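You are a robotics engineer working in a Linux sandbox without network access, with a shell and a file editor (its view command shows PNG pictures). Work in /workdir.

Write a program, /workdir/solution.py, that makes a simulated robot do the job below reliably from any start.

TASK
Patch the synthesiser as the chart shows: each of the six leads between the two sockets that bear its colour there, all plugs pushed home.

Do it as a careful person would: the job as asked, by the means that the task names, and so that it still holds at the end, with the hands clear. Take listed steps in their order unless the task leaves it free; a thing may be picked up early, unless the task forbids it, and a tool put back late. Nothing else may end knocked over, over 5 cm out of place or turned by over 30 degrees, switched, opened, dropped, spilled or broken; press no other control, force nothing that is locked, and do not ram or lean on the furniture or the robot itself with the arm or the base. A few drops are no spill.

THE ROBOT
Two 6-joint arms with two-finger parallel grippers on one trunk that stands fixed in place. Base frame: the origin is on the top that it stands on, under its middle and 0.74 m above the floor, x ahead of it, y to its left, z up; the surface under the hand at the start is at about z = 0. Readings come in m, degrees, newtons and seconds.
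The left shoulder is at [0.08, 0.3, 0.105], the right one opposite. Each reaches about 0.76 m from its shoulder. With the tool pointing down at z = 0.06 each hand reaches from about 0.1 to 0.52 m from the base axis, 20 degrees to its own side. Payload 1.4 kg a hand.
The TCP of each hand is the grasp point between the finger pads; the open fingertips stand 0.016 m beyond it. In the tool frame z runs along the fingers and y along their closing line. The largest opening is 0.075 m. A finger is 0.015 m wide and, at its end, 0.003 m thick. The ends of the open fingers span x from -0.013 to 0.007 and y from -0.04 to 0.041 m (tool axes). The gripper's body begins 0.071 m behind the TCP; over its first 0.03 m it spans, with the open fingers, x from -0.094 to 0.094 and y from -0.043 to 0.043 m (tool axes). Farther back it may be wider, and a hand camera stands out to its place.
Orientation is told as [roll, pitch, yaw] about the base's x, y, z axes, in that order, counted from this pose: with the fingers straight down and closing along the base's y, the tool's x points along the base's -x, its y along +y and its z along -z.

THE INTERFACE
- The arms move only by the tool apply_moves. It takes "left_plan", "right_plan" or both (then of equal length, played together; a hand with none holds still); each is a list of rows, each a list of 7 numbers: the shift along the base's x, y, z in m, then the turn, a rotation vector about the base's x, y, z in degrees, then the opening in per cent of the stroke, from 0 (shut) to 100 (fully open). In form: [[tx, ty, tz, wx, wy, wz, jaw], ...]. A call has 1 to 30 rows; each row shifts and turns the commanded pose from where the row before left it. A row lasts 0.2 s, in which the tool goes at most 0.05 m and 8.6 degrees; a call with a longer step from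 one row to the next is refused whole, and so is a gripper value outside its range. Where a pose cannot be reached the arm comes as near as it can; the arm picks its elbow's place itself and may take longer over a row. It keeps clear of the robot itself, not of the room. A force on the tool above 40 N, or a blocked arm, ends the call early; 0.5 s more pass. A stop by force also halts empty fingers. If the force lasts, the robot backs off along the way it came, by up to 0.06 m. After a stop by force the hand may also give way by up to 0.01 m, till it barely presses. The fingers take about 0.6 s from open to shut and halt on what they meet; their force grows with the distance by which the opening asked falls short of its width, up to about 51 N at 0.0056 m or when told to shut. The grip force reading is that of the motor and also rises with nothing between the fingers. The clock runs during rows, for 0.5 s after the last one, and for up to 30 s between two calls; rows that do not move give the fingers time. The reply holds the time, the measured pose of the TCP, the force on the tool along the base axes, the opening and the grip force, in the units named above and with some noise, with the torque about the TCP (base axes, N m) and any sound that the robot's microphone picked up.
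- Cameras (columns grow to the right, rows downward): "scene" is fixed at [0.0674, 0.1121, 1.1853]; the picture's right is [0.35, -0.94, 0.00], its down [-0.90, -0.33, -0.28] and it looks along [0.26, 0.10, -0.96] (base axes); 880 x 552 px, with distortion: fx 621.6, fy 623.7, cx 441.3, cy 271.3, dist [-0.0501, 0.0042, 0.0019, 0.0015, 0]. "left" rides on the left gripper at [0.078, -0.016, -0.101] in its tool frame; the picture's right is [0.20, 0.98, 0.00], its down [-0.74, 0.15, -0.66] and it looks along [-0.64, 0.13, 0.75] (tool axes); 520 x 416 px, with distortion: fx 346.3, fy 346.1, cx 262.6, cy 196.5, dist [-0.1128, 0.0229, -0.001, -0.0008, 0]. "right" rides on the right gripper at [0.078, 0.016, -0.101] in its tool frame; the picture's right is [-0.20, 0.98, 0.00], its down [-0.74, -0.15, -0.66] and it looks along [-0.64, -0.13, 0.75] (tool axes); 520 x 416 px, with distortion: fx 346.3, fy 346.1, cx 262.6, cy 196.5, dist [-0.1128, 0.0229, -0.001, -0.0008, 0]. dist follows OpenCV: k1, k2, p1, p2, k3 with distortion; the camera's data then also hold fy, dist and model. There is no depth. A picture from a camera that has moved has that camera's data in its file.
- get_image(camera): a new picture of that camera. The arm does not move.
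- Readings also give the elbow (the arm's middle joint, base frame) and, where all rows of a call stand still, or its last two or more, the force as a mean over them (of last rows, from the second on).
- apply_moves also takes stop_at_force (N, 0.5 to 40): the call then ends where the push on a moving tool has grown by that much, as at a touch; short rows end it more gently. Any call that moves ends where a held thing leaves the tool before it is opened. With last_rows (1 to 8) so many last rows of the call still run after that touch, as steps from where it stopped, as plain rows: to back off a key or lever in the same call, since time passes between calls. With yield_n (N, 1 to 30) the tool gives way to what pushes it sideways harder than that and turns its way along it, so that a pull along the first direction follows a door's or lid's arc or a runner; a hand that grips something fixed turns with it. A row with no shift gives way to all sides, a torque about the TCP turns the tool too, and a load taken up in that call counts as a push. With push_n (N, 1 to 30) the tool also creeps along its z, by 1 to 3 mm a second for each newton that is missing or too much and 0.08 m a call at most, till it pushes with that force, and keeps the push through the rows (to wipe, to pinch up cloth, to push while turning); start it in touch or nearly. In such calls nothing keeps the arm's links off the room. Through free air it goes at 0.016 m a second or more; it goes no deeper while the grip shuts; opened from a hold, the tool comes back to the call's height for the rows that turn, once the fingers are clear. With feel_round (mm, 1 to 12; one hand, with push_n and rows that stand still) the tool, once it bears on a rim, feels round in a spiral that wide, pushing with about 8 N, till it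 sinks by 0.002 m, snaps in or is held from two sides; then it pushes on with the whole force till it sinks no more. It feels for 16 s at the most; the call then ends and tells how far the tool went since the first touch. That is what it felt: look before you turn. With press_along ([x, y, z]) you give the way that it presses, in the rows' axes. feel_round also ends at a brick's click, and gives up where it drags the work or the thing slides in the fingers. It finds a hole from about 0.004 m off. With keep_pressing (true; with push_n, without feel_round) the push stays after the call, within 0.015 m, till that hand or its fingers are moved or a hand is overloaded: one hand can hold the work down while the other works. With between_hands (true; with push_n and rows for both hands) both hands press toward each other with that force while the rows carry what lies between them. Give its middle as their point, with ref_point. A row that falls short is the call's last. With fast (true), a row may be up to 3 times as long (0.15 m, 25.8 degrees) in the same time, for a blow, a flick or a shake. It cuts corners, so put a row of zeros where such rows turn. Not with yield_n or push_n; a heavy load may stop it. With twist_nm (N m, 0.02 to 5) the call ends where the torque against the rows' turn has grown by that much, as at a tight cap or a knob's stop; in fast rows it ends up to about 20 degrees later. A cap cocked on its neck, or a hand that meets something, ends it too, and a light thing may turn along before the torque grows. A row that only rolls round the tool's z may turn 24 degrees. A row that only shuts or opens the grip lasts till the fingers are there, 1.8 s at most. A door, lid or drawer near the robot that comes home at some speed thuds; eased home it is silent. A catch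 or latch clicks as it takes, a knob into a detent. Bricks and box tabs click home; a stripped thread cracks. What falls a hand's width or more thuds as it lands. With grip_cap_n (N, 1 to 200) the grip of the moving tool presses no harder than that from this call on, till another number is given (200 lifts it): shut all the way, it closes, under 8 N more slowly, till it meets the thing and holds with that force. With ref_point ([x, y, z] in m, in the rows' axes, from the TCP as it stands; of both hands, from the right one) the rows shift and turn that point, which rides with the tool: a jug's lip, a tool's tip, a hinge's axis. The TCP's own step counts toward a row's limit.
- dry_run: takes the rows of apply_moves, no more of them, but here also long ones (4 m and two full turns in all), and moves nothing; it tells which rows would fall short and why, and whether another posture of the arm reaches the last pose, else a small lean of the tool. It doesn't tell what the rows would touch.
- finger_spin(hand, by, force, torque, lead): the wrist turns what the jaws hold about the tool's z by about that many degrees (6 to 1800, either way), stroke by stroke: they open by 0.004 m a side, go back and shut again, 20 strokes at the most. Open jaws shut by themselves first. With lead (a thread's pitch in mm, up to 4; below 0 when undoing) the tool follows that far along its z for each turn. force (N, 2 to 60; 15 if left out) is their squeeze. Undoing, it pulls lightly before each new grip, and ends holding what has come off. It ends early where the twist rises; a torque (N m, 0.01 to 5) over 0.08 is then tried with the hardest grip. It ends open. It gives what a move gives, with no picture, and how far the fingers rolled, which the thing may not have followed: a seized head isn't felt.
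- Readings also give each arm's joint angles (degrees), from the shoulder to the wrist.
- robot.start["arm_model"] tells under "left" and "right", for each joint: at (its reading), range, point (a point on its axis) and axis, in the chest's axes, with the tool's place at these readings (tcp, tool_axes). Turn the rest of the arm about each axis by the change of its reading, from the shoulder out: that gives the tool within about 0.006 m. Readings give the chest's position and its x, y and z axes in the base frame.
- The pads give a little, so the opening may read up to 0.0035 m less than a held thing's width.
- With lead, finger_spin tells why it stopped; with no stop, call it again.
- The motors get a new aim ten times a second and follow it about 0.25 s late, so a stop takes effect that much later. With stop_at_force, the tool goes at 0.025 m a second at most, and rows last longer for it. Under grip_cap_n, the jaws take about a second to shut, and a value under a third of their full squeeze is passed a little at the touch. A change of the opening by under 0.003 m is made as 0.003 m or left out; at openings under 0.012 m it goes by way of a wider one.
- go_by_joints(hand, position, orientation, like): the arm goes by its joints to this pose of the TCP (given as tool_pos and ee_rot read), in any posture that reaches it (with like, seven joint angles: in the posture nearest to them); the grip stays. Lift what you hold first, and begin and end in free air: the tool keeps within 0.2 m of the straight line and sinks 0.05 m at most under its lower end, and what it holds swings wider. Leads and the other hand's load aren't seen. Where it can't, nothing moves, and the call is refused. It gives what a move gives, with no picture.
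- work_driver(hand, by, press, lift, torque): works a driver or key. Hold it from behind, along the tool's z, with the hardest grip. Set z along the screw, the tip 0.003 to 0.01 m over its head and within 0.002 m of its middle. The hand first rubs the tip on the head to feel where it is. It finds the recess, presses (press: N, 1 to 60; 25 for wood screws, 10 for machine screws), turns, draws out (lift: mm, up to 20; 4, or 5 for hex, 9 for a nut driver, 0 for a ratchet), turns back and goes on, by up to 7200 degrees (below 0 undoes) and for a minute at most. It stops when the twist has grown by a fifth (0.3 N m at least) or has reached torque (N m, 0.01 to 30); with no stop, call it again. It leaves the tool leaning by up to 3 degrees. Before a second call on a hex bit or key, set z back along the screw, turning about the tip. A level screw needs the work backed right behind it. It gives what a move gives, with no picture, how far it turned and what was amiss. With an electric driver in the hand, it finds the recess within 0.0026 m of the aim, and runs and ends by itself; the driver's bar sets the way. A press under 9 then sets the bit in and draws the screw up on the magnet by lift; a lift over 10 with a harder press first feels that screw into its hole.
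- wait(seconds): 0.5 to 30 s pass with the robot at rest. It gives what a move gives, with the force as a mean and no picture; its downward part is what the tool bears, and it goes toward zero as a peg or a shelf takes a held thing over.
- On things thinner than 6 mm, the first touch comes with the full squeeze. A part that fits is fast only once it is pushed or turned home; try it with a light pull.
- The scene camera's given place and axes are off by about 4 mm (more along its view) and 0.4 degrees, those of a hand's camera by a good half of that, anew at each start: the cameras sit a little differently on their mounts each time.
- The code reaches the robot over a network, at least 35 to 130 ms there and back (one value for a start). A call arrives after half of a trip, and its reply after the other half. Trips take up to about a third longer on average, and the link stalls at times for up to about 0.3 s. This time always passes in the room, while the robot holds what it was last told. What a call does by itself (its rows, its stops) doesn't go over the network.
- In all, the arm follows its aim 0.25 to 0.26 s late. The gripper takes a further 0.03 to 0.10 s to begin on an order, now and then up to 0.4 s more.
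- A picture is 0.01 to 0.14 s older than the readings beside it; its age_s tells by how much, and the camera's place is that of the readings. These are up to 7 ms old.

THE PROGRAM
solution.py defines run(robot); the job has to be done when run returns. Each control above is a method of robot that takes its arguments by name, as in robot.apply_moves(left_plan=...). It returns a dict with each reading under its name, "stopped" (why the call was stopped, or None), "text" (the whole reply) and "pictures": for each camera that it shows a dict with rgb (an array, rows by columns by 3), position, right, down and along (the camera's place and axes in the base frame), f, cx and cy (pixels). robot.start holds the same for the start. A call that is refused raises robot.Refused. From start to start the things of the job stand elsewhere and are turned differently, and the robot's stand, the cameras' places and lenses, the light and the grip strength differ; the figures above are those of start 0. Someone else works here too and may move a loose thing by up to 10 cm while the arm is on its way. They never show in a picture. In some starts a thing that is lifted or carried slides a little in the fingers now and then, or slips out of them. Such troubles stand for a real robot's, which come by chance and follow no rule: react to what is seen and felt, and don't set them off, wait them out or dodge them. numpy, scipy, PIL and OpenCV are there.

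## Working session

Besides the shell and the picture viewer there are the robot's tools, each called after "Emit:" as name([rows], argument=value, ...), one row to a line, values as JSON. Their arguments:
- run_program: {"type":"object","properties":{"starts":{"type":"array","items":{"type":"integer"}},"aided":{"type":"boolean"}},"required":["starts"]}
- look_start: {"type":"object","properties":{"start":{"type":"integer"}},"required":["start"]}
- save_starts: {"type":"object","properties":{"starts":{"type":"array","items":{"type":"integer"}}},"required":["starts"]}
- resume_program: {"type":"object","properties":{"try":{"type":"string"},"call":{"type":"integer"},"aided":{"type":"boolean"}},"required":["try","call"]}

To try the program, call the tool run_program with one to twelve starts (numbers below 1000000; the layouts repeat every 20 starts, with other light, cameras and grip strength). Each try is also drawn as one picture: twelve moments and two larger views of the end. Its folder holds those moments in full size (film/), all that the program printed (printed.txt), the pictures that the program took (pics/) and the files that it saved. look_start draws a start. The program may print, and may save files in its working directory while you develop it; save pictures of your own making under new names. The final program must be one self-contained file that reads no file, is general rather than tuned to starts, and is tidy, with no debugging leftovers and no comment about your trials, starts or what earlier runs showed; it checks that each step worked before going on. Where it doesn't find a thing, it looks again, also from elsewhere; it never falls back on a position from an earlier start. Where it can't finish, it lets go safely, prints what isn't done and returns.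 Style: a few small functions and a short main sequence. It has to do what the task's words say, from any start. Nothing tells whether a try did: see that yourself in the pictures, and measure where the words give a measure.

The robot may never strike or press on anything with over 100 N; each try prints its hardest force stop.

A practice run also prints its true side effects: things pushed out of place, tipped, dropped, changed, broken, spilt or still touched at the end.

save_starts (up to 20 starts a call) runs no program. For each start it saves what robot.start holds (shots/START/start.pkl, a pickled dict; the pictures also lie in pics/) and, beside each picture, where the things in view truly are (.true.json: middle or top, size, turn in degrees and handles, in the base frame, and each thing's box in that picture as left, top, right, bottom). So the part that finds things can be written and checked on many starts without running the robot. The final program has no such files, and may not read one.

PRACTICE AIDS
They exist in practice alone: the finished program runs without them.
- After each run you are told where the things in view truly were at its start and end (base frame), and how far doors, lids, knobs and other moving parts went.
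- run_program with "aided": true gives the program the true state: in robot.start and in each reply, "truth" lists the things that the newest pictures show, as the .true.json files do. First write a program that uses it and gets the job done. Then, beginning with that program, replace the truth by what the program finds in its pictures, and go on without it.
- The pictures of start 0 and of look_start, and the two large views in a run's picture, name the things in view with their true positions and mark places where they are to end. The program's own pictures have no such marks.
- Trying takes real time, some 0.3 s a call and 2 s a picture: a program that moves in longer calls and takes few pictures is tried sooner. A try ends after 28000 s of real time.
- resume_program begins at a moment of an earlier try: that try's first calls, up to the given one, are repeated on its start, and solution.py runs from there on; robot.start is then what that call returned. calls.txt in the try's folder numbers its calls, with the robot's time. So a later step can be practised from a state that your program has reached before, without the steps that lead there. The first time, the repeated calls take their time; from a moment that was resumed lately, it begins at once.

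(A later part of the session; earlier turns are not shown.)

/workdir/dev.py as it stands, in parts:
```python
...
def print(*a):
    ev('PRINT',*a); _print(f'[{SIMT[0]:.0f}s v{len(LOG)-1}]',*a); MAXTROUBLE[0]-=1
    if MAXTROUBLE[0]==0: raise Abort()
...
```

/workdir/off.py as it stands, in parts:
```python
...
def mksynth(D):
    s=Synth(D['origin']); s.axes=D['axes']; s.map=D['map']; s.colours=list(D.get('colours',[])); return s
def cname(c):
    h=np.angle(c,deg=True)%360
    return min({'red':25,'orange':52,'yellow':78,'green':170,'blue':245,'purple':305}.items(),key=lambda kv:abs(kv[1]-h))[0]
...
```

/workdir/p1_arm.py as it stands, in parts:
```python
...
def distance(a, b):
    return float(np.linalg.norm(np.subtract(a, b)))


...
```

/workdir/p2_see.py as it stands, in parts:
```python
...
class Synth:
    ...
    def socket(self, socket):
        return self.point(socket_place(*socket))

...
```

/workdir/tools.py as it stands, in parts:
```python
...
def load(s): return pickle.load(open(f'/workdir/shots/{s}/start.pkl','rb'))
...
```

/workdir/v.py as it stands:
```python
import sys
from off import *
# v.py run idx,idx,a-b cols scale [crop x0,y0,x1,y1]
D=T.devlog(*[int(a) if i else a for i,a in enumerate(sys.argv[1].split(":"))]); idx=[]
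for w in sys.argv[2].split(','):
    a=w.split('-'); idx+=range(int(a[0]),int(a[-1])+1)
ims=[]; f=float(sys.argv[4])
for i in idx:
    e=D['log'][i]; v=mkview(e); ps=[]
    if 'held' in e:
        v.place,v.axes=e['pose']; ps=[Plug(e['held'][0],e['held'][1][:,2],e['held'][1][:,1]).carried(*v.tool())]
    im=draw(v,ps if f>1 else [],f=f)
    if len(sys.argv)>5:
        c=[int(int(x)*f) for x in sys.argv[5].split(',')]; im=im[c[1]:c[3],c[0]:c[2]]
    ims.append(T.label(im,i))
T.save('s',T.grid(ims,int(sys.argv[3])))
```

View /workdir/tmp/a.png

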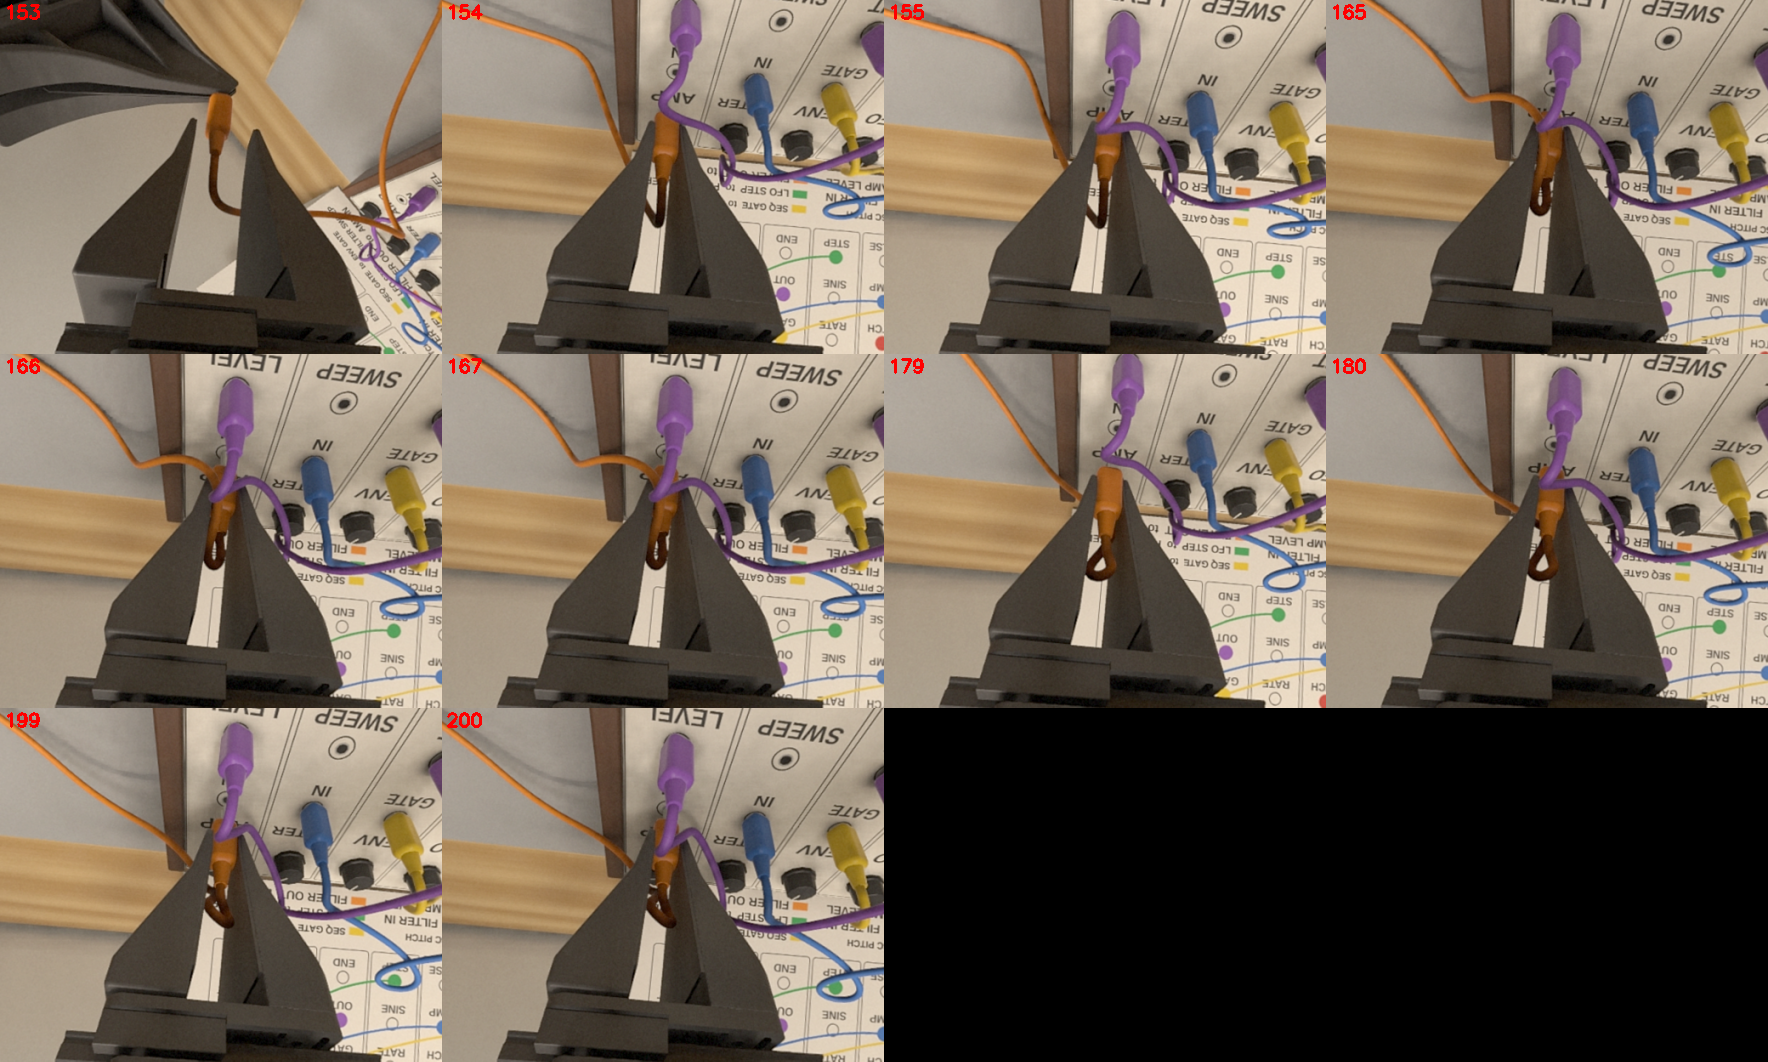

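View /workdir/tmp/b.png

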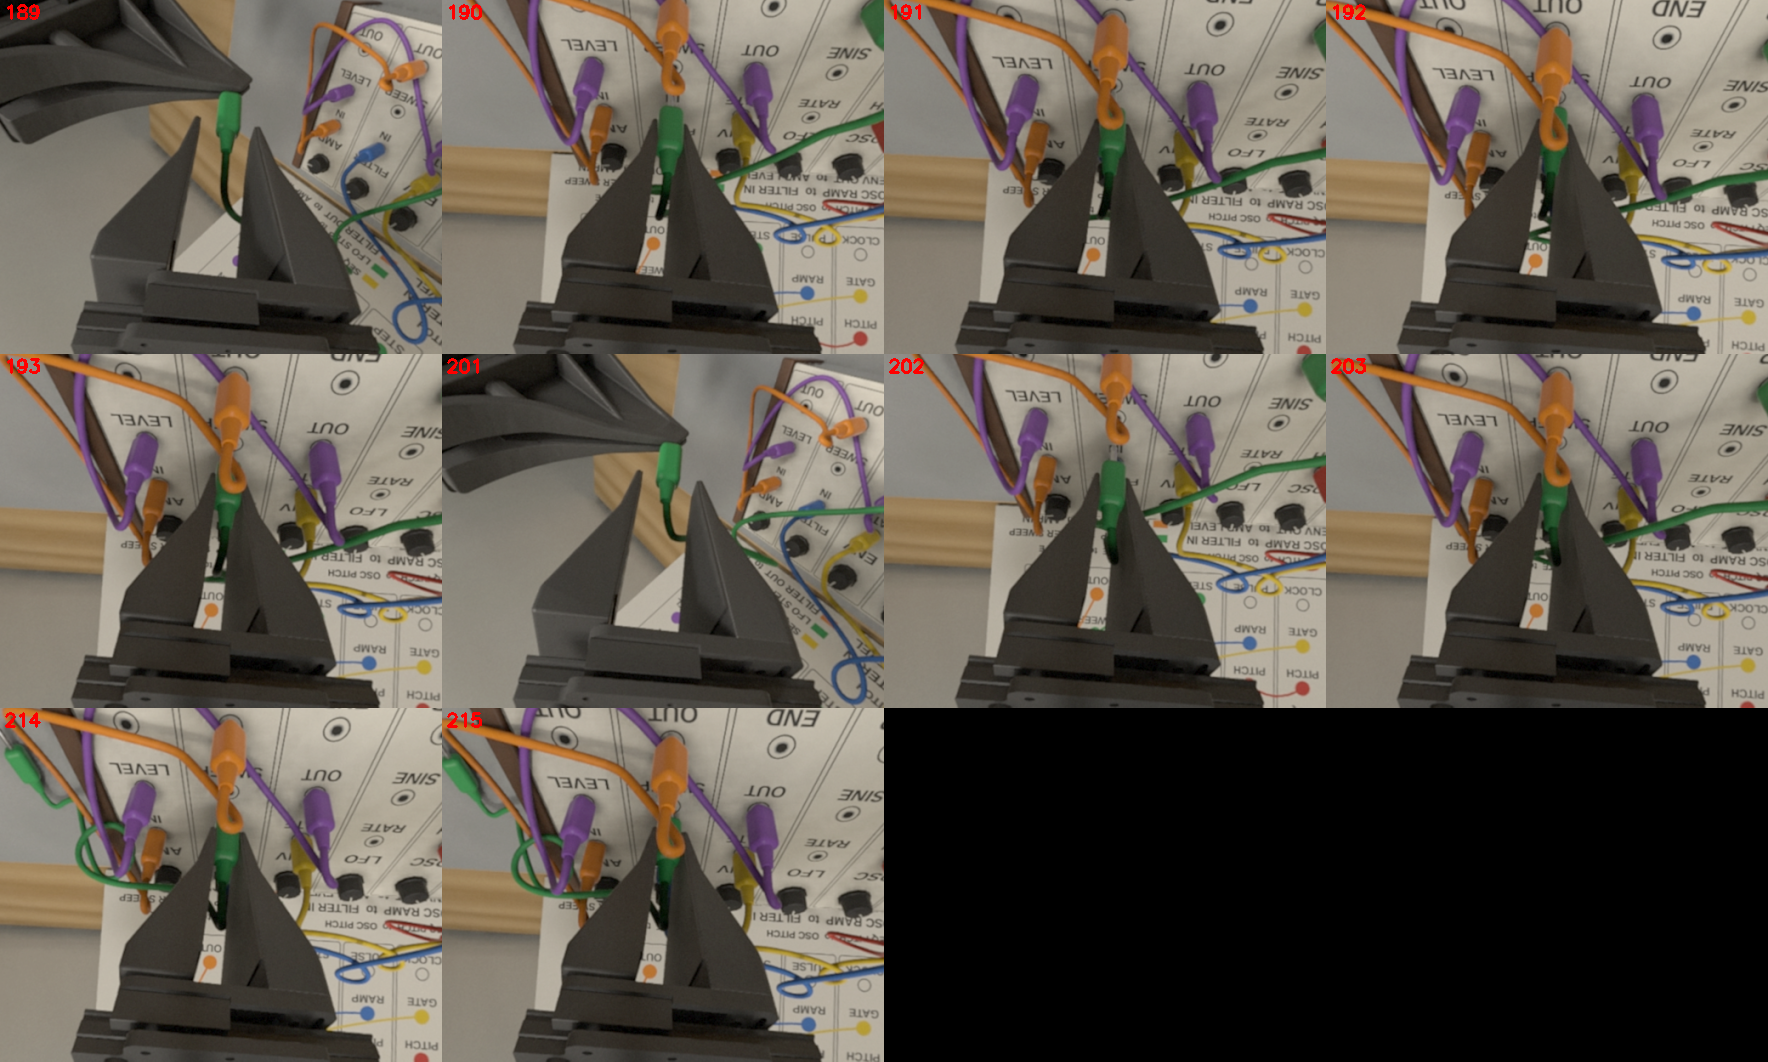

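```bash
cd /workdir && cat > e30.py <<'EOF'
import sys,glob,re,pickle
from off import *
for d in sorted(glob.glob(f'runs/{sys.argv[1]}*')):
    D=pickle.load(open(d+'/log.pkl','rb')); s=mksynth(D); print('##',d)
    H={}
    for i,e in enumerate(D['log']):
        for so,c in e['plugged'].items():
            tr=[t for t in e['truth'] or [] if t['name']==cname(c)+' plug' and distance(t['centre'][:2],s.socket(so)[:2])<0.015]
            if tr:
                z=(round(tr[0]['centre'][2]*1000,1),tr[0].get('tilt'))
                h=H.setdefault((cname(c),so),[])
                if not h or abs(h[-1][1][0]-z[0])>0.25: h.append((i,z))
    for k,h in H.items(): print('  ',k,' '.join(f'v{i}:{z[0]}/{z[1]}' for i,z in h))
EOF
python3 e30.py 044
```

```text
## runs/044_start0
   ('red', (0, 0)) v40:72.0/1
   ('red', (1, 0)) v52:72.0/1
   ('yellow', (0, 1)) v75:72.0/1
   ('yellow', (3, 0)) v90:72.0/1
   ('blue', (4, 0)) v101:72.0/1
   ('blue', (1, 1)) v117:72.0/1
   ('purple', (5, 1)) v137:72.0/0 v162:73.0/2
   ('purple', (3, 1)) v148:72.0/0
   ('green', (2, 2)) v204:72.0/1
   ('green', (4, 1)) v231:74.0/1
## runs/044_start1
   ('red', (0, 0)) v33:72.0/1
   ('red', (1, 0)) v48:72.0/1
   ('yellow', (0, 1)) v60:72.0/1
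   ('yellow', (3, 0)) v73:72.0/1
   ('blue', (4, 0)) v92:72.0/1
   ('blue', (1, 1)) v110:72.0/0
   ('purple', (5, 1)) v135:72.0/1
   ('purple', (3, 1)) v146:72.0/1
   ('green', (2, 2)) v221:72.0/1
   ('orange', (4, 2)) v227:72.0/0
   ('green', (4, 1)) v241:74.0/2
## runs/044_start14
   ('red', (0, 0)) v32:72.0/0
   ('red', (1, 0)) v49:72.0/1
   ('yellow', (0, 1)) v62:72.0/0
   ('yellow', (3, 0)) v78:72.0/1
   ('blue', (4, 0)) v89:72.0/1
   ('blue', (1, 1)) v101:72.0/1
   ('purple', (5, 1)) v113:72.0/1
   ('purple', (3, 1)) v125:72.0/1
   ('orange', (5, 0)) v157:72.0/0
   ('green', (2, 2)) v184:72.0/0
   ('green', (4, 1)) v211:72.0/1
## runs/044_start3
   ('red', (0, 0)) v31:72.0/1
   ('red', (1, 0)) v49:72.0/0
   ('yellow', (0, 1)) v64:72.0/1
   ('yellow', (3, 0)) v77:72.0/1
   ('blue', (4, 0)) v92:72.0/0
   ('blue', (1, 1)) v103:72.0/1
   ('purple', (5, 1)) v121:72.0/1
   ('purple', (3, 1)) v134:72.0/0
   ('orange', (5, 0)) v150:72.0/1
   ('green', (2, 2)) v182:72.0/1
## runs/044_start5
   ('red', (0, 0)) v27:72.0/0
   ('red', (1, 0)) v41:72.0/1
   ('yellow', (0, 1)) v55:72.0/1
   ('yellow', (3, 0)) v71:72.0/1
   ('blue', (4, 0)) v100:72.0/1
   ('blue', (1, 1)) v112:72.0/1
   ('purple', (5, 1)) v135:72.0/1
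   ('purple', (3, 1)) v146:74.0/0
## runs/044_start7
   ('red', (0, 0)) v23:72.0/1
   ('red', (1, 0)) v40:72.0/1
   ('yellow', (3, 0)) v59:72.0/1
   ('yellow', (0, 1)) v71:73.0/1
   ('blue', (4, 0)) v93:72.0/1
   ('blue', (1, 1)) v109:73.0/1
   ('purple', (5, 1)) v120:73.0/1
   ('purple', (3, 1)) v137:73.0/1
```

```bash
cd /workdir && for s in 0 1 3 5 7; do echo "## $s"; grep -E "rock 19|rock 14.*True|=====" runs/044_start$s/ev.txt | cut -d' ' -f3- | cut -c1-170; done; grep -n -B3 -A6 "push home\|snap" runs/044_start5/calls.txt | head -20; ls runs/044_start5; tail -5 runs/044_start5/calls.txt | cut -c1-300
```

```text
## 0
v39 rock 19 -8.4: -15.5/12 True
v39 plug_in ===== red (0, 0)
v51 rock 19 -6.5: -10.0/16 -10.6/18 -14.8/14 True
v51 plug_in ===== red (1, 0)
v74 rock 19 -7.6: -9.8/16 -10.2/17 -15.3/14 True
v74 plug_in ===== yellow (0, 1)
v89 rock 19 -7.7: -10.3/14 -10.9/19 -16.2/16 True
v89 plug_in ===== yellow (3, 0)
v100 rock 19 -7.4: -13.7/14 True
v100 plug_in ===== blue (4, 0)
v116 rock 19 -7.4: -14.7/14 True
v116 plug_in ===== blue (1, 1)
v136 rock 19 -7.6: -11.4/12 -15.6/18 True
v136 plug_in ===== purple (5, 1)
v147 rock 19 -5.7: -13.9/11 True
v147 plug_in ===== purple (3, 1)
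v161 rock 19 -5.8: -7.6/12 -8.5/16 -10.0/15 -14.9/15 True
v161 plug_in ===== orange (5, 0)
v185 rock 19 -4.4: -10.7/16 -15.2/21 True
v185 plug_in ===== orange (4, 2)
v203 rock 19 -7.2: -14.7/15 True
v203 plug_in ===== green (2, 2)
v230 rock 19 -3.8: -9.3/12 -11.2/19 -12.1/17 -12.1/17 -12.3/19 -12.7/20 -12.5/20 -12.3/20 -11.7/19 -12.3/16 -15.1/16 True
v230 plug_in ===== green (4, 1)
## 1
v32 rock 19 -6.7: -11.5/14 -15.6/18 True
v32 plug_in ===== red (0, 0)
v47 rock 19 -5.0: -11.3/14 -15.4/16 True
v47 plug_in ===== red (1, 0)
v59 rock 19 -8.0: -14.4/17 True
v59 plug_in ===== yellow (0, 1)
v72 rock 19 -9.1: -11.2/16 -11.5/17 -15.9/16 True
v72 plug_in ===== yellow (3, 0)
v91 rock 19 -7.2: -10.6/13 -14.9/13 True
v91 plug_in ===== blue (4, 0)
v109 rock 19 -7.7: -8.5/19 -8.5/19 -10.5/17 -15.4/15 True
v109 plug_in ===== blue (1, 1)
v134 rock 19 -3.3: -9.7/9 -14.2/15 True
v134 plug_in ===== purple (5, 1)
v145 rock 19 -5.2: -14.8/12 True
v145 plug_in ===== purple (3, 1)
v172 rock 19 -6.7: -7.5/13 -7.8/15 -9.0/12 -11.2/14 -14.8/16 True
v172 plug_in ===== orange (5, 0)
v200 rock 19 -5.4: -8.4/14 -9.1/18 -13.3/14 True
v200 plug_in ===== orange (4, 2)
v220 rock 19 -3.8: -14.2/12 True
v220 plug_in ===== green (2, 2)
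v240 rock 19 -4.7: -11.0/12 -13.7/16 -14.4/16 -15.0/17 -15.8/19 True
v240 plug_in ===== green (4, 1)
## 3
v30 rock 19 -6.4: -10.7/16 -15.1/16 True
v30 plug_in ===== red (0, 0)
v48 rock 19 -8.3: -10.9/16 -11.3/18 -15.3/14 True
v48 plug_in ===== red (1, 0)
v63 rock 19 -5.2: -10.5/14 -15.0/18 True
v63 plug_in ===== yellow (0, 1)
v76 rock 19 -7.8: -10.2/13 -10.6/17 -15.1/11 True
v76 plug_in ===== yellow (3, 0)
v91 rock 19 -8.7: -10.5/13 -15.0/12 True
v91 plug_in ===== blue (4, 0)
v102 rock 19 -6.6: -13.4/13 True
v102 plug_in ===== blue (1, 1)
v120 rock 19 -7.6: -10.1/10 -11.1/16 -15.2/12 True
v120 plug_in ===== purple (5, 1)
v133 rock 19 -3.4: -9.4/13 -13.7/16 True
v133 plug_in ===== purple (3, 1)
v149 rock 19 -6.4: -7.6/12 -7.9/16 -9.5/9 -11.0/16 -14.4/16 True
v149 plug_in ===== orange (5, 0)
v164 rock 19 -6.1: -8.3/15 -8.7/18 -11.2/11 -11.6/19 True
v164 plug_in ===== orange (4, 2)
v181 rock 19 -7.5: -14.3/15 True
v181 plug_in ===== green (2, 2)
## 5
v26 rock 19 -8.1: -15.0/11 True
v26 plug_in ===== red (0, 0)
v40 rock 19 -4.6: -9.7/13 -10.5/17 -15.0/15 True
v40 plug_in ===== red (1, 0)
v54 rock 19 -3.9: -9.5/14 -13.7/18 True
v54 plug_in ===== yellow (0, 1)
v70 rock 19 -7.7: -9.7/15 -10.0/15 -11.2/13 -15.9/12 True
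v70 plug_in ===== yellow (3, 0)
v99 rock 19 -4.7: -10.1/10 -11.0/17 -15.2/13 True
v99 plug_in ===== blue (4, 0)
v111 rock 19 -8.2: -15.3/13 True
v111 plug_in ===== blue (1, 1)
v134 rock 19 -6.0: -8.3/14 -12.5/17 True
v134 plug_in ===== purple (5, 1)
v145 rock 19 -8.8: -12.0/12 -12.5/18 -15.8/13 True
v145 plug_in ===== purple (3, 1)
v194 rock 19 -4.3: -8.1/9 -8.8/16 -9.3/11 -11.7/13 -15.5/15 True
v194 plug_in ===== orange (5, 0)
## 7
v22 rock 19 -5.7: -10.6/13 -11.3/17 -12.7/13 -16.7/13 True
v22 plug_in ===== red (0, 0)
v39 rock 19 -8.6: -11.0/15 -11.6/18 -12.7/13 -16.6/13 True
v39 plug_in ===== red (1, 0)
v58 rock 19 -5.5: -11.0/10 -12.7/13 -13.1/12 -17.3/13 True
v58 plug_in ===== yellow (3, 0)
v70 rock 19 -6.9: -10.7/16 -11.1/19 -12.9/14 -17.5/14 True
v70 plug_in ===== yellow (0, 1)
v92 rock 19 -4.9: -10.6/9 -15.6/13 True
v92 plug_in ===== blue (4, 0)
v104 rock 19 -6.7: -11.3/14 -12.2/17 -13.3/15 -15.2/16 -15.5/21 -15.4/21 -15.4/20 -15.3/16 -15.1/22 -15.4/17 -16.0/18 -16.4/16 -16.6/18 -16.7/17 -16.8/18 -16.5/18 -16.4/2
v106 rock 19 -3.9: -5.0/15 -5.2/18 -5.6/15 -5.8/20 -5.8/19 -5.5/16 -5.5/23 -5.2/19 -4.7/20 -5.2/19 -5.1/16 -5.5/17 -6.2/16 -6.4/19 -6.5/17 -6.6/20 -6.3/21 -5.8/22 -5.9/19
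v108 rock 19 -6.7: -14.3/15 -18.5/16 True
v108 plug_in ===== blue (1, 1)
v119 rock 19 -4.3: -8.8/8 -9.7/12 -10.3/9 -11.0/9 -11.0/15 -11.2/14 -11.4/15 -11.2/17 -11.2/16 -11.6/10 -11.7/10 -15.2/10 True
v119 plug_in ===== purple (5, 1)
v136 rock 19 -5.6: -10.9/9 -12.8/14 -13.5/13 -13.9/18 -17.7/18 True
v136 plug_in ===== purple (3, 1)
v159 rock 19 -5.5: -9.1/8 -9.6/13 -11.1/7 -12.0/11 -12.1/14 -12.3/14 -12.1/16 -12.1/14 -11.9/15 -12.5/12 -12.6/12 -13.4/10 -13.4/11 -13.4/11 -13.3/8 -13.1/9 -12.9/14 -16.
v159 plug_in ===== orange (5, 0)
v170 rock 19 -7.5: -8.5/14 -8.9/15 -10.3/12 -12.0/14 -15.5/20 True
v170 plug_in ===== orange (4, 2)
calls.txt
ev.txt
film
film.png
log.pkl
pics
printed.txt
solution.py
state.pkl
785 1610.4 s get_image
786 1612.4 s apply_moves
787 1612.5 s get_image
788 1614.0 s apply_moves
789 1614.0 s get_image
```

```bash
cd /workdir && nproc; free -g | head -2; grep -B7 "c433.*PRINT" runs/044_start1/ev.txt | cut -c1-250; echo; grep -B4 "c450.*PRINT" runs/044_start5/ev.txt | cut -c1-250; echo; grep -B2 -A3 "out of reach" runs/044_start1/ev.txt | cut -c1-300; echo;  grep -B2 -A3 "out of reach" runs/044_start3/ev.txt | cut -c1-300; echo; sed -n '/c737 .*start green/,$p' runs/044_start7/ev.txt | cut -c1-260
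```

```text
2
               total        used        free      shared  buff/cache   available
Mem:               3           0           2           0           0           3
875/1441 c419 v116 refit rL d[-0.7 -0.8 -1. ] t2 m0.84 [ 393. -398.    3.] h179 d-10 err[ 3. -0. -2.] T90/180 q[-17   8  24  43   3 -23]
879/1444 c422 v116 grip right w0.002
881/1447 c423 v116 take right a114 l0 w0.002
881/1448 c423 v116 best_meetings span400 [ 350. -100.  220.] h-66 d46
895/1470 c427 v117 refit lH d[ 4.7 -1.3 -9. ] t7 m0.95 [ 350. -100.  231.] h-62 d53 err[ 1. -4. -4.] T38/-84 q[-71  -5  25   1  47 -61]
898/1475 c429 v118 refit lH d[ 0.6 -1.4 -0.6] t0 m0.87 [ 352. -100.  233.] h-62 d52 err[ 1. -6. -4.] T38/-84 q[-54  10 -14  46   7 -59]
903/1487 c432 v118 grip left w0.0111
904/1489 c433 v118 PRINT Lead between sockets (3, 1) and (5, 1): the right hand cannot reach [ 0.359 -0.192  0.229].

886/1520 c439 v119 best_meetings span277 [ 350. -100.  170.] h-70 d42
902/1543 c444 v120 refit lH d[ 5.8 -0.9 -5.6] t0 m0.90 [ 352. -101.  179.] h-71 d41 err[ 1. -2. -2.] T47/-81 q[-68  -3  33  -5  42 -67]
905/1550 c446 v121 refit lH d[ 0.7 -1.6 -0.7] t1 m0.84 [ 353. -100.  181.] h-70 d42 err[ 2. -4. -3.] T47/-81 q[-48   3  14  20  -5 -61]
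910/1561 c449 v121 grip left w0.011
911/1563 c450 v121 PRINT Lead between sockets (3, 1) and (5, 1): the right hand cannot reach [ 0.364 -0.188  0.189].

1493/2655 c750 v200 ----- start green
1503/2663 c753 v201 loose_plugs green [195. 392.  16.] h-178 d5; [195. 362.  16.] h179 d6
1509/2667 c754 v201   ! None ["left hand out of reach, approached as far as the arm can: row 20 (row 20: the arm would meet the robot's body; short by 0.006 m and 0.0 degrees)"]
1509/2669 c755 v202 fit_loose_plug [195. 362.  16.] h179 d-2 m0.91
1517/2674 c758 v203 refit lL d[-0.8  4.   0.1] t6 m0.93 [195. 358.  17.] h-178 d3 err[-2.  4.  1.] T90/179 q[ 37  14  24  79 -15  42]
1520/2678 c760 v204 refit lL d[-0.2 -3.4 -0.1] t5 m0.93 [195. 362.  17.] h177 d6 err[-2.  1.  1.] T90/179 q[18 -9 42 62  2 14]
1522/2681 c762 v205 refit lL d[-0.1  0.1 -1.1] t3 m0.93 [196. 362.  17.] h177 d9 err[-2.  1. -0.] T90/179 q[ 17 -13  44  60   2  17]
1526/2683 c764 v205   ! None ["left hand out of reach, approached as far as the arm can: row 2 (row 2: the arm would meet the robot's body; short by 0.004 m and 0.0 degrees)"]
1526/2683 c764 v205 PRINT Lead between sockets (2, 2) and (4, 1): the left arm stopped short: None.
1526/2683 c764 v205 ----- start green
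1532/2688 c766 v206 loose_plugs green [195. 396.  18.] h-177 d14; [194. 362.  17.] h-177 d11

1260/2247 c616 v164 ----- start green
1265/2253 c618 v165 loose_plugs green [205. 401.  17.] h-179 d10; [204. 366.  17.] h-177 d11
1277/2261 c620 v165   ! None ["left hand out of reach, approached as far as the arm can: row 11 (row 11: the arm would meet the robot's body; short by 0.005 m and 0.0 degrees)"]
1277/2263 c621 v166 fit_loose_plug [205. 366.  15.] h180 d-2 m0.89
1284/2269 c624 v167 refit lL d[-0.8  4.1  0.1] t6 m0.92 [204. 362.  16.] h-177 d3 err[-1.  1. -1.] T90/180 q[ 35  15  23  79 -15  44]
1288/2273 c626 v168 refit lL d[-0.3 -3.6 -0.7] t6 m0.90 [205. 365.  16.] h177 d7 err[-1. -3. -1.] T90/180 q[16 -6 40 62  2 16]

1457/2643 c737 v170 ----- start green
1466/2649 c740 v171 loose_plugs green [237. 296.  19.] h-158 d15
1477/2656 c743 v172 fit_loose_plug [236. 295.  16.] h-157 d-7 m0.49
1486/2662 c746 v173 refit lL d[1.5 6.2 6.1] t26 m0.51 [234. 288.  16.] h175 d9 err[-1. -6.  2.] T90/195 q[-13  11  23  77  18 -49]
1489/2665 c748 v174 refit lL d[ 0.4  2.7 -1.4] t15 m0.67 [236. 285.  16.] h-170 d12 err[-0. -3. -0.] T90/195 q[-8  3 33 64  5 -7]
1492/2668 c750 v175 refit lL d[-0.  -0.2  0.1] t2 m0.64 [235. 285.  16.] h-172 d12 err[-0. -3.  0.] T90/195 q[ -3  -1  35  63   1 -15]
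1497/2675 c753 v175 grip left w0.0
1504/2683 c758 v176 refit lL d[ 0.7 -5.3  1.1] t45 m0.37 [234. 290.  14.] h-126 d12 err[ 1. -4. -2.] T90/195 q[ 18   1  32  68 -22  19]
1508/2689 c760 v177 refit lL d[ 0.   0.2 -0.7] t12 m0.39 [234. 291.  14.] h-136 d6 err[ 1. -4. -2.] T90/195 q[ 18 -11  43  59 -10 -36]
1511/2692 c762 v178 refit lL d[-0.8 -9.1 -6.1] t30 m0.79 [232. 301.  16.] h-166 d6 err[-1. -0.  1.] T90/196 q[ 16  -2  38  62 -10 -28]
1514/2696 c764 v179 refit lL d[ 0.  -0.   0.1] t2 m0.88 [232. 301.  16.] h-165 d8 err[-1. -0.  2.] T90/196 q[ 6  4 32 66 -3 -9]
1519/2702 c767 v179 grip left w0.0
1526/2710 c772 v180 refit lL d[-2.6 14.4  1.9] t40 m0.43 [234. 287.  18.] h-124 d9 err[-3. -5. -3.] T90/196 q[ 27   8  29  72 -25  23]
1530/2713 c774 v181 refit lL d[0.3 5.6 3.9] t45 m0.91 [236. 281.  18.] h-169 d21 err[-2.  0. -0.] T90/196 q[ 18  -9  42  60 -12 -37]
1534/2716 c776 v182 refit lL d[-0.1 -1.3  0.1] t3 m0.89 [236. 282.  18.] h-168 d18 err[-3. -1.  0.] T90/196 q[ -4 -11  41  58   2 -18]
1538/2721 c779 v182 grip left w0.0
1543/2725 c782 v182 PRINT Lead between sockets (2, 2) and (4, 1): the left hand did not get hold of the plug.
1543/2725 c782 v182 ----- start green
1549/2730 c784 v183 loose_plugs green [237. 286.  17.] h-168 d10; [233. 302.  17.] h-167 d9
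1555/2735 c786 v184 fit_loose_plug [236. 286.  22.] h-168 d-7 m0.68
1565/2741 c788 v184   ! None ['right hand out of reach, approached as far as the arm can: row 26 (row 26: the arm would meet the other arm; short by 0.021 m and 1.0 degrees)']
1565/2741 c788 v184 PRINT Lead between sockets (2, 2) and (4, 1): the right arm stopped short: None.
1565/2741 c788 v184 ----- start green
1577/2749 c791 v185 loose_plugs green [237. 286.  17.] h-169 d10; [233. 302.  17.] h-167 d10
1583/2754 c793 v186 fit_loose_plug [236. 286.  22.] h-169 d-7 m0.66
1593/2759 c795 v186   ! None ['right hand out of reach, approached as far as the arm can: row 26 (row 26: the arm would meet the other arm; short by 0.023 m and 2.0 degrees)']
1593/2759 c795 v186 PRINT Lead between sockets (2, 2) and (4, 1): the right arm stopped short: None.
1593/2759 c795 v186 ----- start green
1604/2769 c798 v187 loose_plugs green [233. 302.  17.] h-167 d9; [237. 286.  17.] h-168 d9
1610/2774 c800 v188 fit_loose_plug [233. 302.  15.] h-167 d8 m0.66
1610/2776 c800 v188 best_ferry inf
1623/2782 c802 v188   ! None ['right hand out of reach, approached as far as the arm can: row 28 (row 28: the arm would meet the other arm; short by 0.009 m and 1.0 degrees)']
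1623/2782 c802 v188 PRINT Lead between sockets (2, 2) and (4, 1): the right arm stopped short: None.
1623/2782 c802 v188 ----- start green
1635/2790 c806 v189 loose_plugs green [237. 287.  17.] h-169 d11; [233. 302.  16.] h-167 d9
1641/2795 c808 v190 fit_loose_plug [236. 286.  20.] h-169 d-6 m0.67
1641/2797 c808 v190 best_ferry inf
1656/2805 c813 v191 refit rL d[ -0.8 -12.4   2.9] t32 m0.59 [231. 298.  22.] h159 d-0 err[-7.  4. -1.] T90/194 q[ 74  28  19 -16  -7  82]
1658/2807 c814 v191   ! None ['right hand out of reach, approached as far as the arm can: row 5 (row 5: the arm would meet the other arm; short by 0.006 m and 3.0 degrees)']
1658/2807 c814 v191 PRINT Lead between sockets (2, 2) and (4, 1): the right arm stopped short: None.
```

```bash
cd /workdir && python3 v.py 044_start1 154-159,201-207 5 0.68 && cp tmp/s.png tmp/a.png && python3 v.py 044_start7 171-182 4 0.85 && cp tmp/s.png tmp/b.png
```

```text
(no output)
```

View /workdir/tmp/a.png

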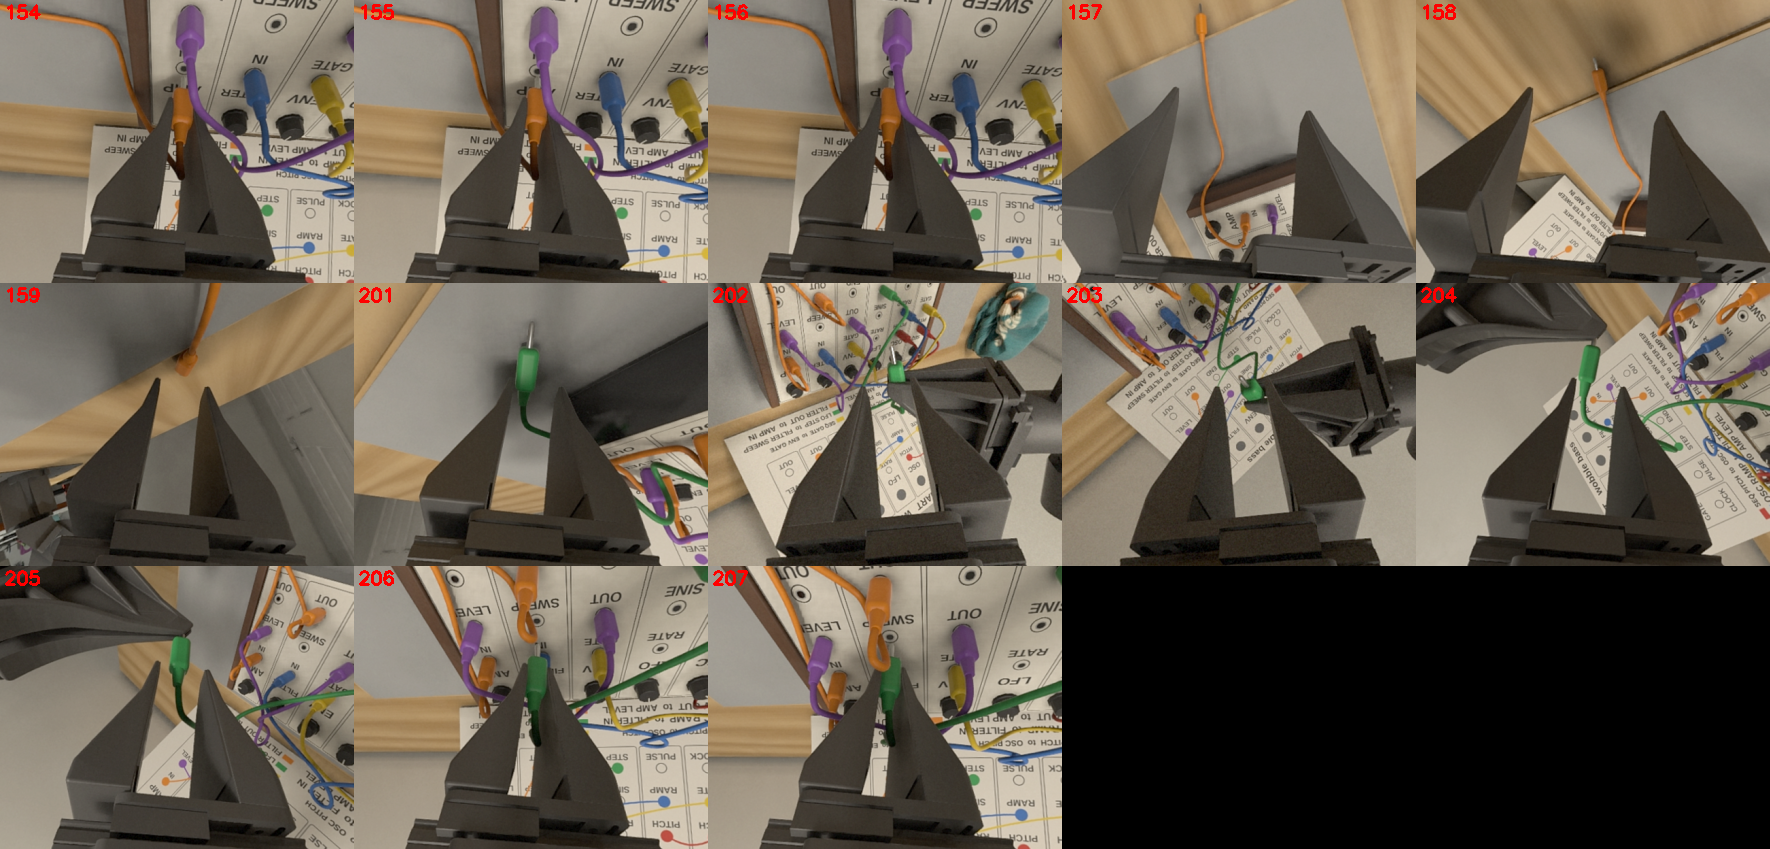

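View /workdir/tmp/b.png

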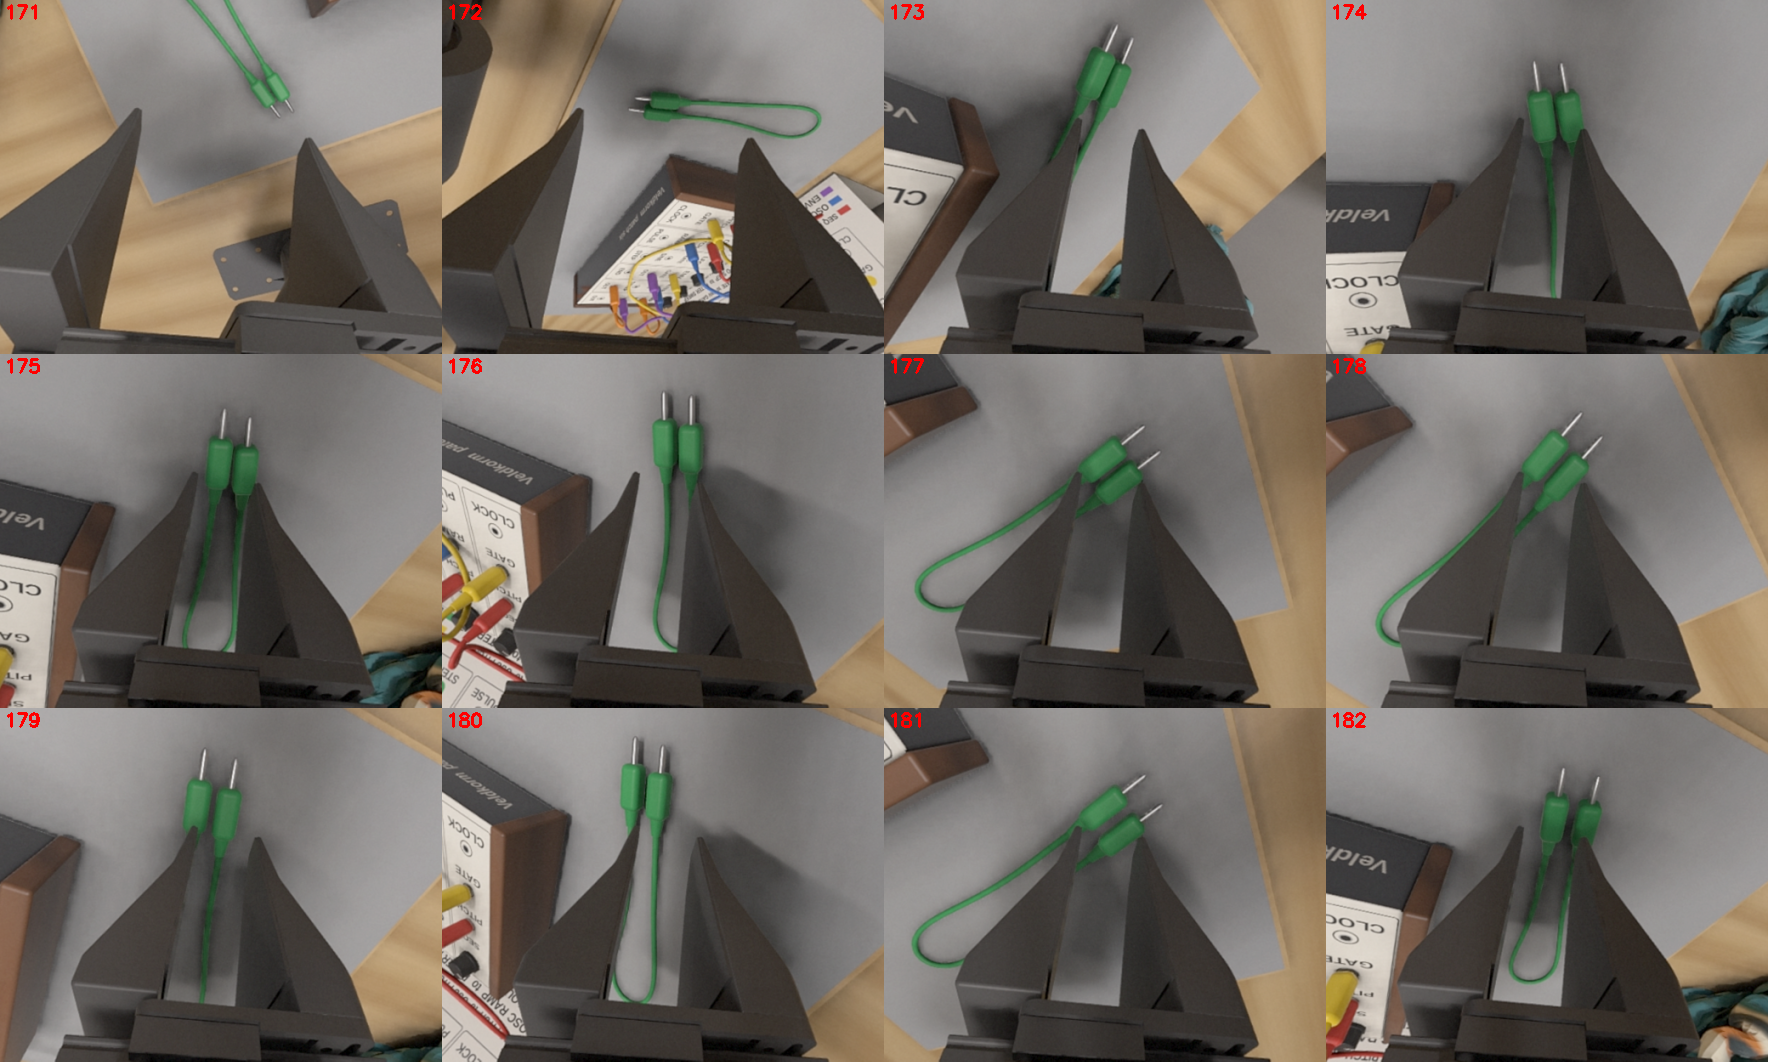

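```bash
cd /workdir && cat > e31.py <<'EOF'
import sys,glob,json,pickle,itertools,numpy as np
for s in sorted(map(int,[d.split('/')[-1] for d in glob.glob('shots/*')])):
    P={}
    for f in glob.glob(f'shots/{s}/**/*.true.json',recursive=True):
        J=json.load(open(f)); J=J if isinstance(J,list) else J.get('things',J)
        for t in J:
            if t['name'].endswith('plug'): P[(t['name'],tuple(t['centre']))]=t
    K=list(P); near=sorted((round(np.linalg.norm(np.subtract(a[1],b[1]))*1000),a[0][:3]+'-'+b[0][:3]) for a,b in itertools.combinations(K,2))
    print(s,len(K),[n for n in near if n[0]<45])
EOF
python3 e31.py | cut -c1-200; cat > e32.py <<'EOF'
import sys,glob,pickle,numpy as np
for d in sorted(glob.glob(f'runs/{sys.argv[1]}')):
    D=pickle.load(open(d+'/log.pkl','rb')); last=None
    for i,e in enumerate(D['log']):
        tr=sorted(tuple(np.round(np.array(t['centre'])*1000).astype(int).tolist()) for t in e['truth'] or [] if t['name']==sys.argv[2]+' plug')
        if len(tr)==2 and (last is None or np.abs(np.subtract(tr,last)).max()>2): print(d[-8:],i,e['tag'],tr); last=tr
EOF
python3 e32.py 044_start7 green
```

```text
0 10 [(35, 'gre-gre'), (35, 'yel-gre'), (35, 'yel-yel'), (36, 'red-red'), (37, 'blu-blu')]
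1 10 [(35, 'blu-blu'), (35, 'gre-gre'), (35, 'pur-pur'), (35, 'red-red'), (35, 'yel-gre')]
2 11 [(29, 'red-red'), (34, 'pur-pur'), (35, 'gre-gre'), (35, 'yel-gre'), (35, 'yel-yel'), (36, 'blu-blu'), (38, 'red-blu')]
3 10 [(34, 'yel-yel'), (35, 'blu-blu'), (35, 'pur-pur'), (35, 'red-red'), (36, 'yel-gre')]
4 10 [(34, 'pur-pur'), (35, 'blu-blu'), (35, 'gre-gre'), (35, 'red-red'), (35, 'yel-gre'), (35, 'yel-yel')]
5 10 [(35, 'blu-blu'), (35, 'gre-gre'), (35, 'pur-pur'), (35, 'red-red'), (35, 'yel-gre'), (35, 'yel-yel')]
6 10 [(34, 'gre-gre'), (34, 'yel-yel'), (35, 'blu-blu'), (35, 'pur-pur'), (35, 'red-red'), (36, 'yel-gre')]
7 10 [(34, 'pur-pur'), (35, 'blu-blu'), (35, 'gre-gre'), (35, 'red-red'), (35, 'yel-gre'), (35, 'yel-yel')]
8 10 [(34, 'blu-blu'), (34, 'gre-gre'), (36, 'pur-pur'), (36, 'red-red'), (36, 'yel-gre')]
9 10 [(35, 'blu-blu'), (35, 'gre-gre'), (35, 'pur-pur'), (35, 'red-red'), (35, 'yel-gre'), (35, 'yel-yel')]
10 10 [(35, 'blu-blu'), (35, 'gre-gre'), (35, 'pur-pur'), (35, 'red-red'), (35, 'yel-gre'), (35, 'yel-yel')]
11 10 [(35, 'gre-gre'), (35, 'red-red'), (35, 'yel-gre'), (35, 'yel-yel'), (37, 'pur-pur'), (41, 'blu-blu')]
12 7 [(35, 'red-red'), (36, 'pur-pur'), (39, 'blu-blu')]
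13 8 [(34, 'ora-ora'), (35, 'blu-blu'), (35, 'red-red'), (37, 'pur-pur')]
14 11 [(35, 'blu-blu'), (35, 'gre-gre'), (35, 'pur-pur'), (35, 'red-red'), (35, 'yel-gre'), (35, 'yel-yel'), (41, 'red-blu')]
15 10 [(25, 'blu-blu'), (34, 'gre-gre'), (34, 'pur-pur'), (34, 'yel-yel'), (36, 'yel-gre'), (38, 'red-red')]
16 8 [(34, 'ora-ora'), (34, 'red-red'), (35, 'blu-blu'), (35, 'pur-pur')]
17 10 [(34, 'blu-blu'), (35, 'gre-gre'), (35, 'pur-pur'), (35, 'yel-gre'), (35, 'yel-yel'), (38, 'red-red')]
18 10 [(34, 'pur-pur'), (35, 'blu-blu'), (35, 'gre-gre'), (35, 'red-red'), (35, 'yel-gre'), (35, 'yel-yel')]
19 10 [(35, 'blu-blu'), (35, 'gre-gre'), (35, 'pur-pur'), (35, 'red-red'), (35, 'yel-gre'), (35, 'yel-yel')]
100 11 [(35, 'gre-gre'), (35, 'yel-gre'), (35, 'yel-yel'), (36, 'red-red'), (37, 'blu-blu')]
101 10 [(35, 'blu-blu'), (35, 'gre-gre'), (35, 'ora-ora'), (35, 'pur-pur'), (35, 'red-red')]
102 10 [(29, 'red-red'), (34, 'pur-pur'), (35, 'gre-gre'), (35, 'yel-gre'), (35, 'yel-yel'), (36, 'blu-blu'), (38, 'red-blu')]
103 10 [(34, 'gre-gre'), (34, 'yel-yel'), (35, 'blu-blu'), (35, 'pur-pur'), (35, 'red-red'), (36, 'yel-gre')]
104 10 [(34, 'pur-pur'), (35, 'blu-blu'), (35, 'gre-gre'), (35, 'red-red'), (35, 'yel-gre'), (35, 'yel-yel')]
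105 10 [(35, 'blu-blu'), (35, 'gre-gre'), (35, 'pur-pur'), (35, 'red-red'), (35, 'yel-gre'), (35, 'yel-yel')]
106 9 [(34, 'ora-ora'), (35, 'blu-blu'), (35, 'pur-pur'), (35, 'red-red')]
107 10 [(34, 'pur-pur'), (35, 'blu-blu'), (35, 'gre-gre'), (35, 'red-red'), (35, 'yel-gre'), (35, 'yel-yel')]
108 10 [(34, 'blu-blu'), (34, 'gre-gre'), (34, 'yel-yel'), (36, 'pur-pur'), (36, 'red-red'), (36, 'yel-gre')]
109 9 [(35, 'ora-ora'), (35, 'pur-pur'), (35, 'red-red'), (35, 'yel-yel')]
110 9 [(35, 'blu-blu'), (35, 'ora-ora'), (35, 'pur-pur'), (35, 'red-red')]
111 10 [(35, 'gre-gre'), (35, 'red-red'), (35, 'yel-gre'), (35, 'yel-yel'), (37, 'pur-pur'), (41, 'blu-blu')]
112 10 [(35, 'ora-ora'), (35, 'red-red'), (35, 'yel-gre'), (36, 'pur-pur'), (39, 'blu-blu')]
113 9 [(34, 'gre-gre'), (34, 'yel-yel'), (35, 'blu-blu'), (36, 'yel-gre'), (37, 'pur-pur')]
114 10 [(35, 'blu-blu'), (35, 'gre-gre'), (35, 'ora-ora'), (35, 'pur-pur'), (35, 'red-red'), (41, 'red-blu')]
115 10 [(25, 'blu-blu'), (34, 'gre-gre'), (34, 'pur-pur'), (36, 'yel-gre'), (38, 'red-red')]
116 10 [(34, 'gre-gre'), (34, 'red-red'), (34, 'yel-yel'), (35, 'blu-blu'), (35, 'pur-pur'), (36, 'yel-gre')]
117 10 [(34, 'blu-blu'), (35, 'gre-gre'), (35, 'pur-pur'), (35, 'yel-gre'), (35, 'yel-yel'), (38, 'red-red')]
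118 10 [(34, 'pur-pur'), (35, 'blu-blu'), (35, 'gre-gre'), (35, 'red-red'), (35, 'yel-gre'), (35, 'yel-yel')]
119 10 [(35, 'blu-blu'), (35, 'gre-gre'), (35, 'pur-pur'), (35, 'red-red'), (35, 'yel-gre'), (35, 'yel-yel')]
4_start7 0 look_at<survey [(230, 348, 15), (231, 313, 15)]
4_start7 46 look_at<find [(235, 282, 15), (235, 295, 15)]
4_start7 82 sight_tip<push_home [(234, 296, 15), (235, 282, 15)]
4_start7 101 hover<push_home [(235, 282, 15), (235, 296, 15)]
4_start7 107 sight_tip<steer [(234, 296, 15), (235, 282, 15)]
4_start7 131 close_look<seize [(235, 282, 15), (235, 296, 15)]
4_start7 137 look_at<find [(234, 296, 15), (236, 282, 15)]
4_start7 176 close_look<seize [(233, 301, 15), (235, 286, 15)]
4_start7 180 close_look<seize [(233, 298, 15), (236, 281, 15)]
4_start7 183 look_at<find [(231, 303, 15), (235, 287, 15)]
```

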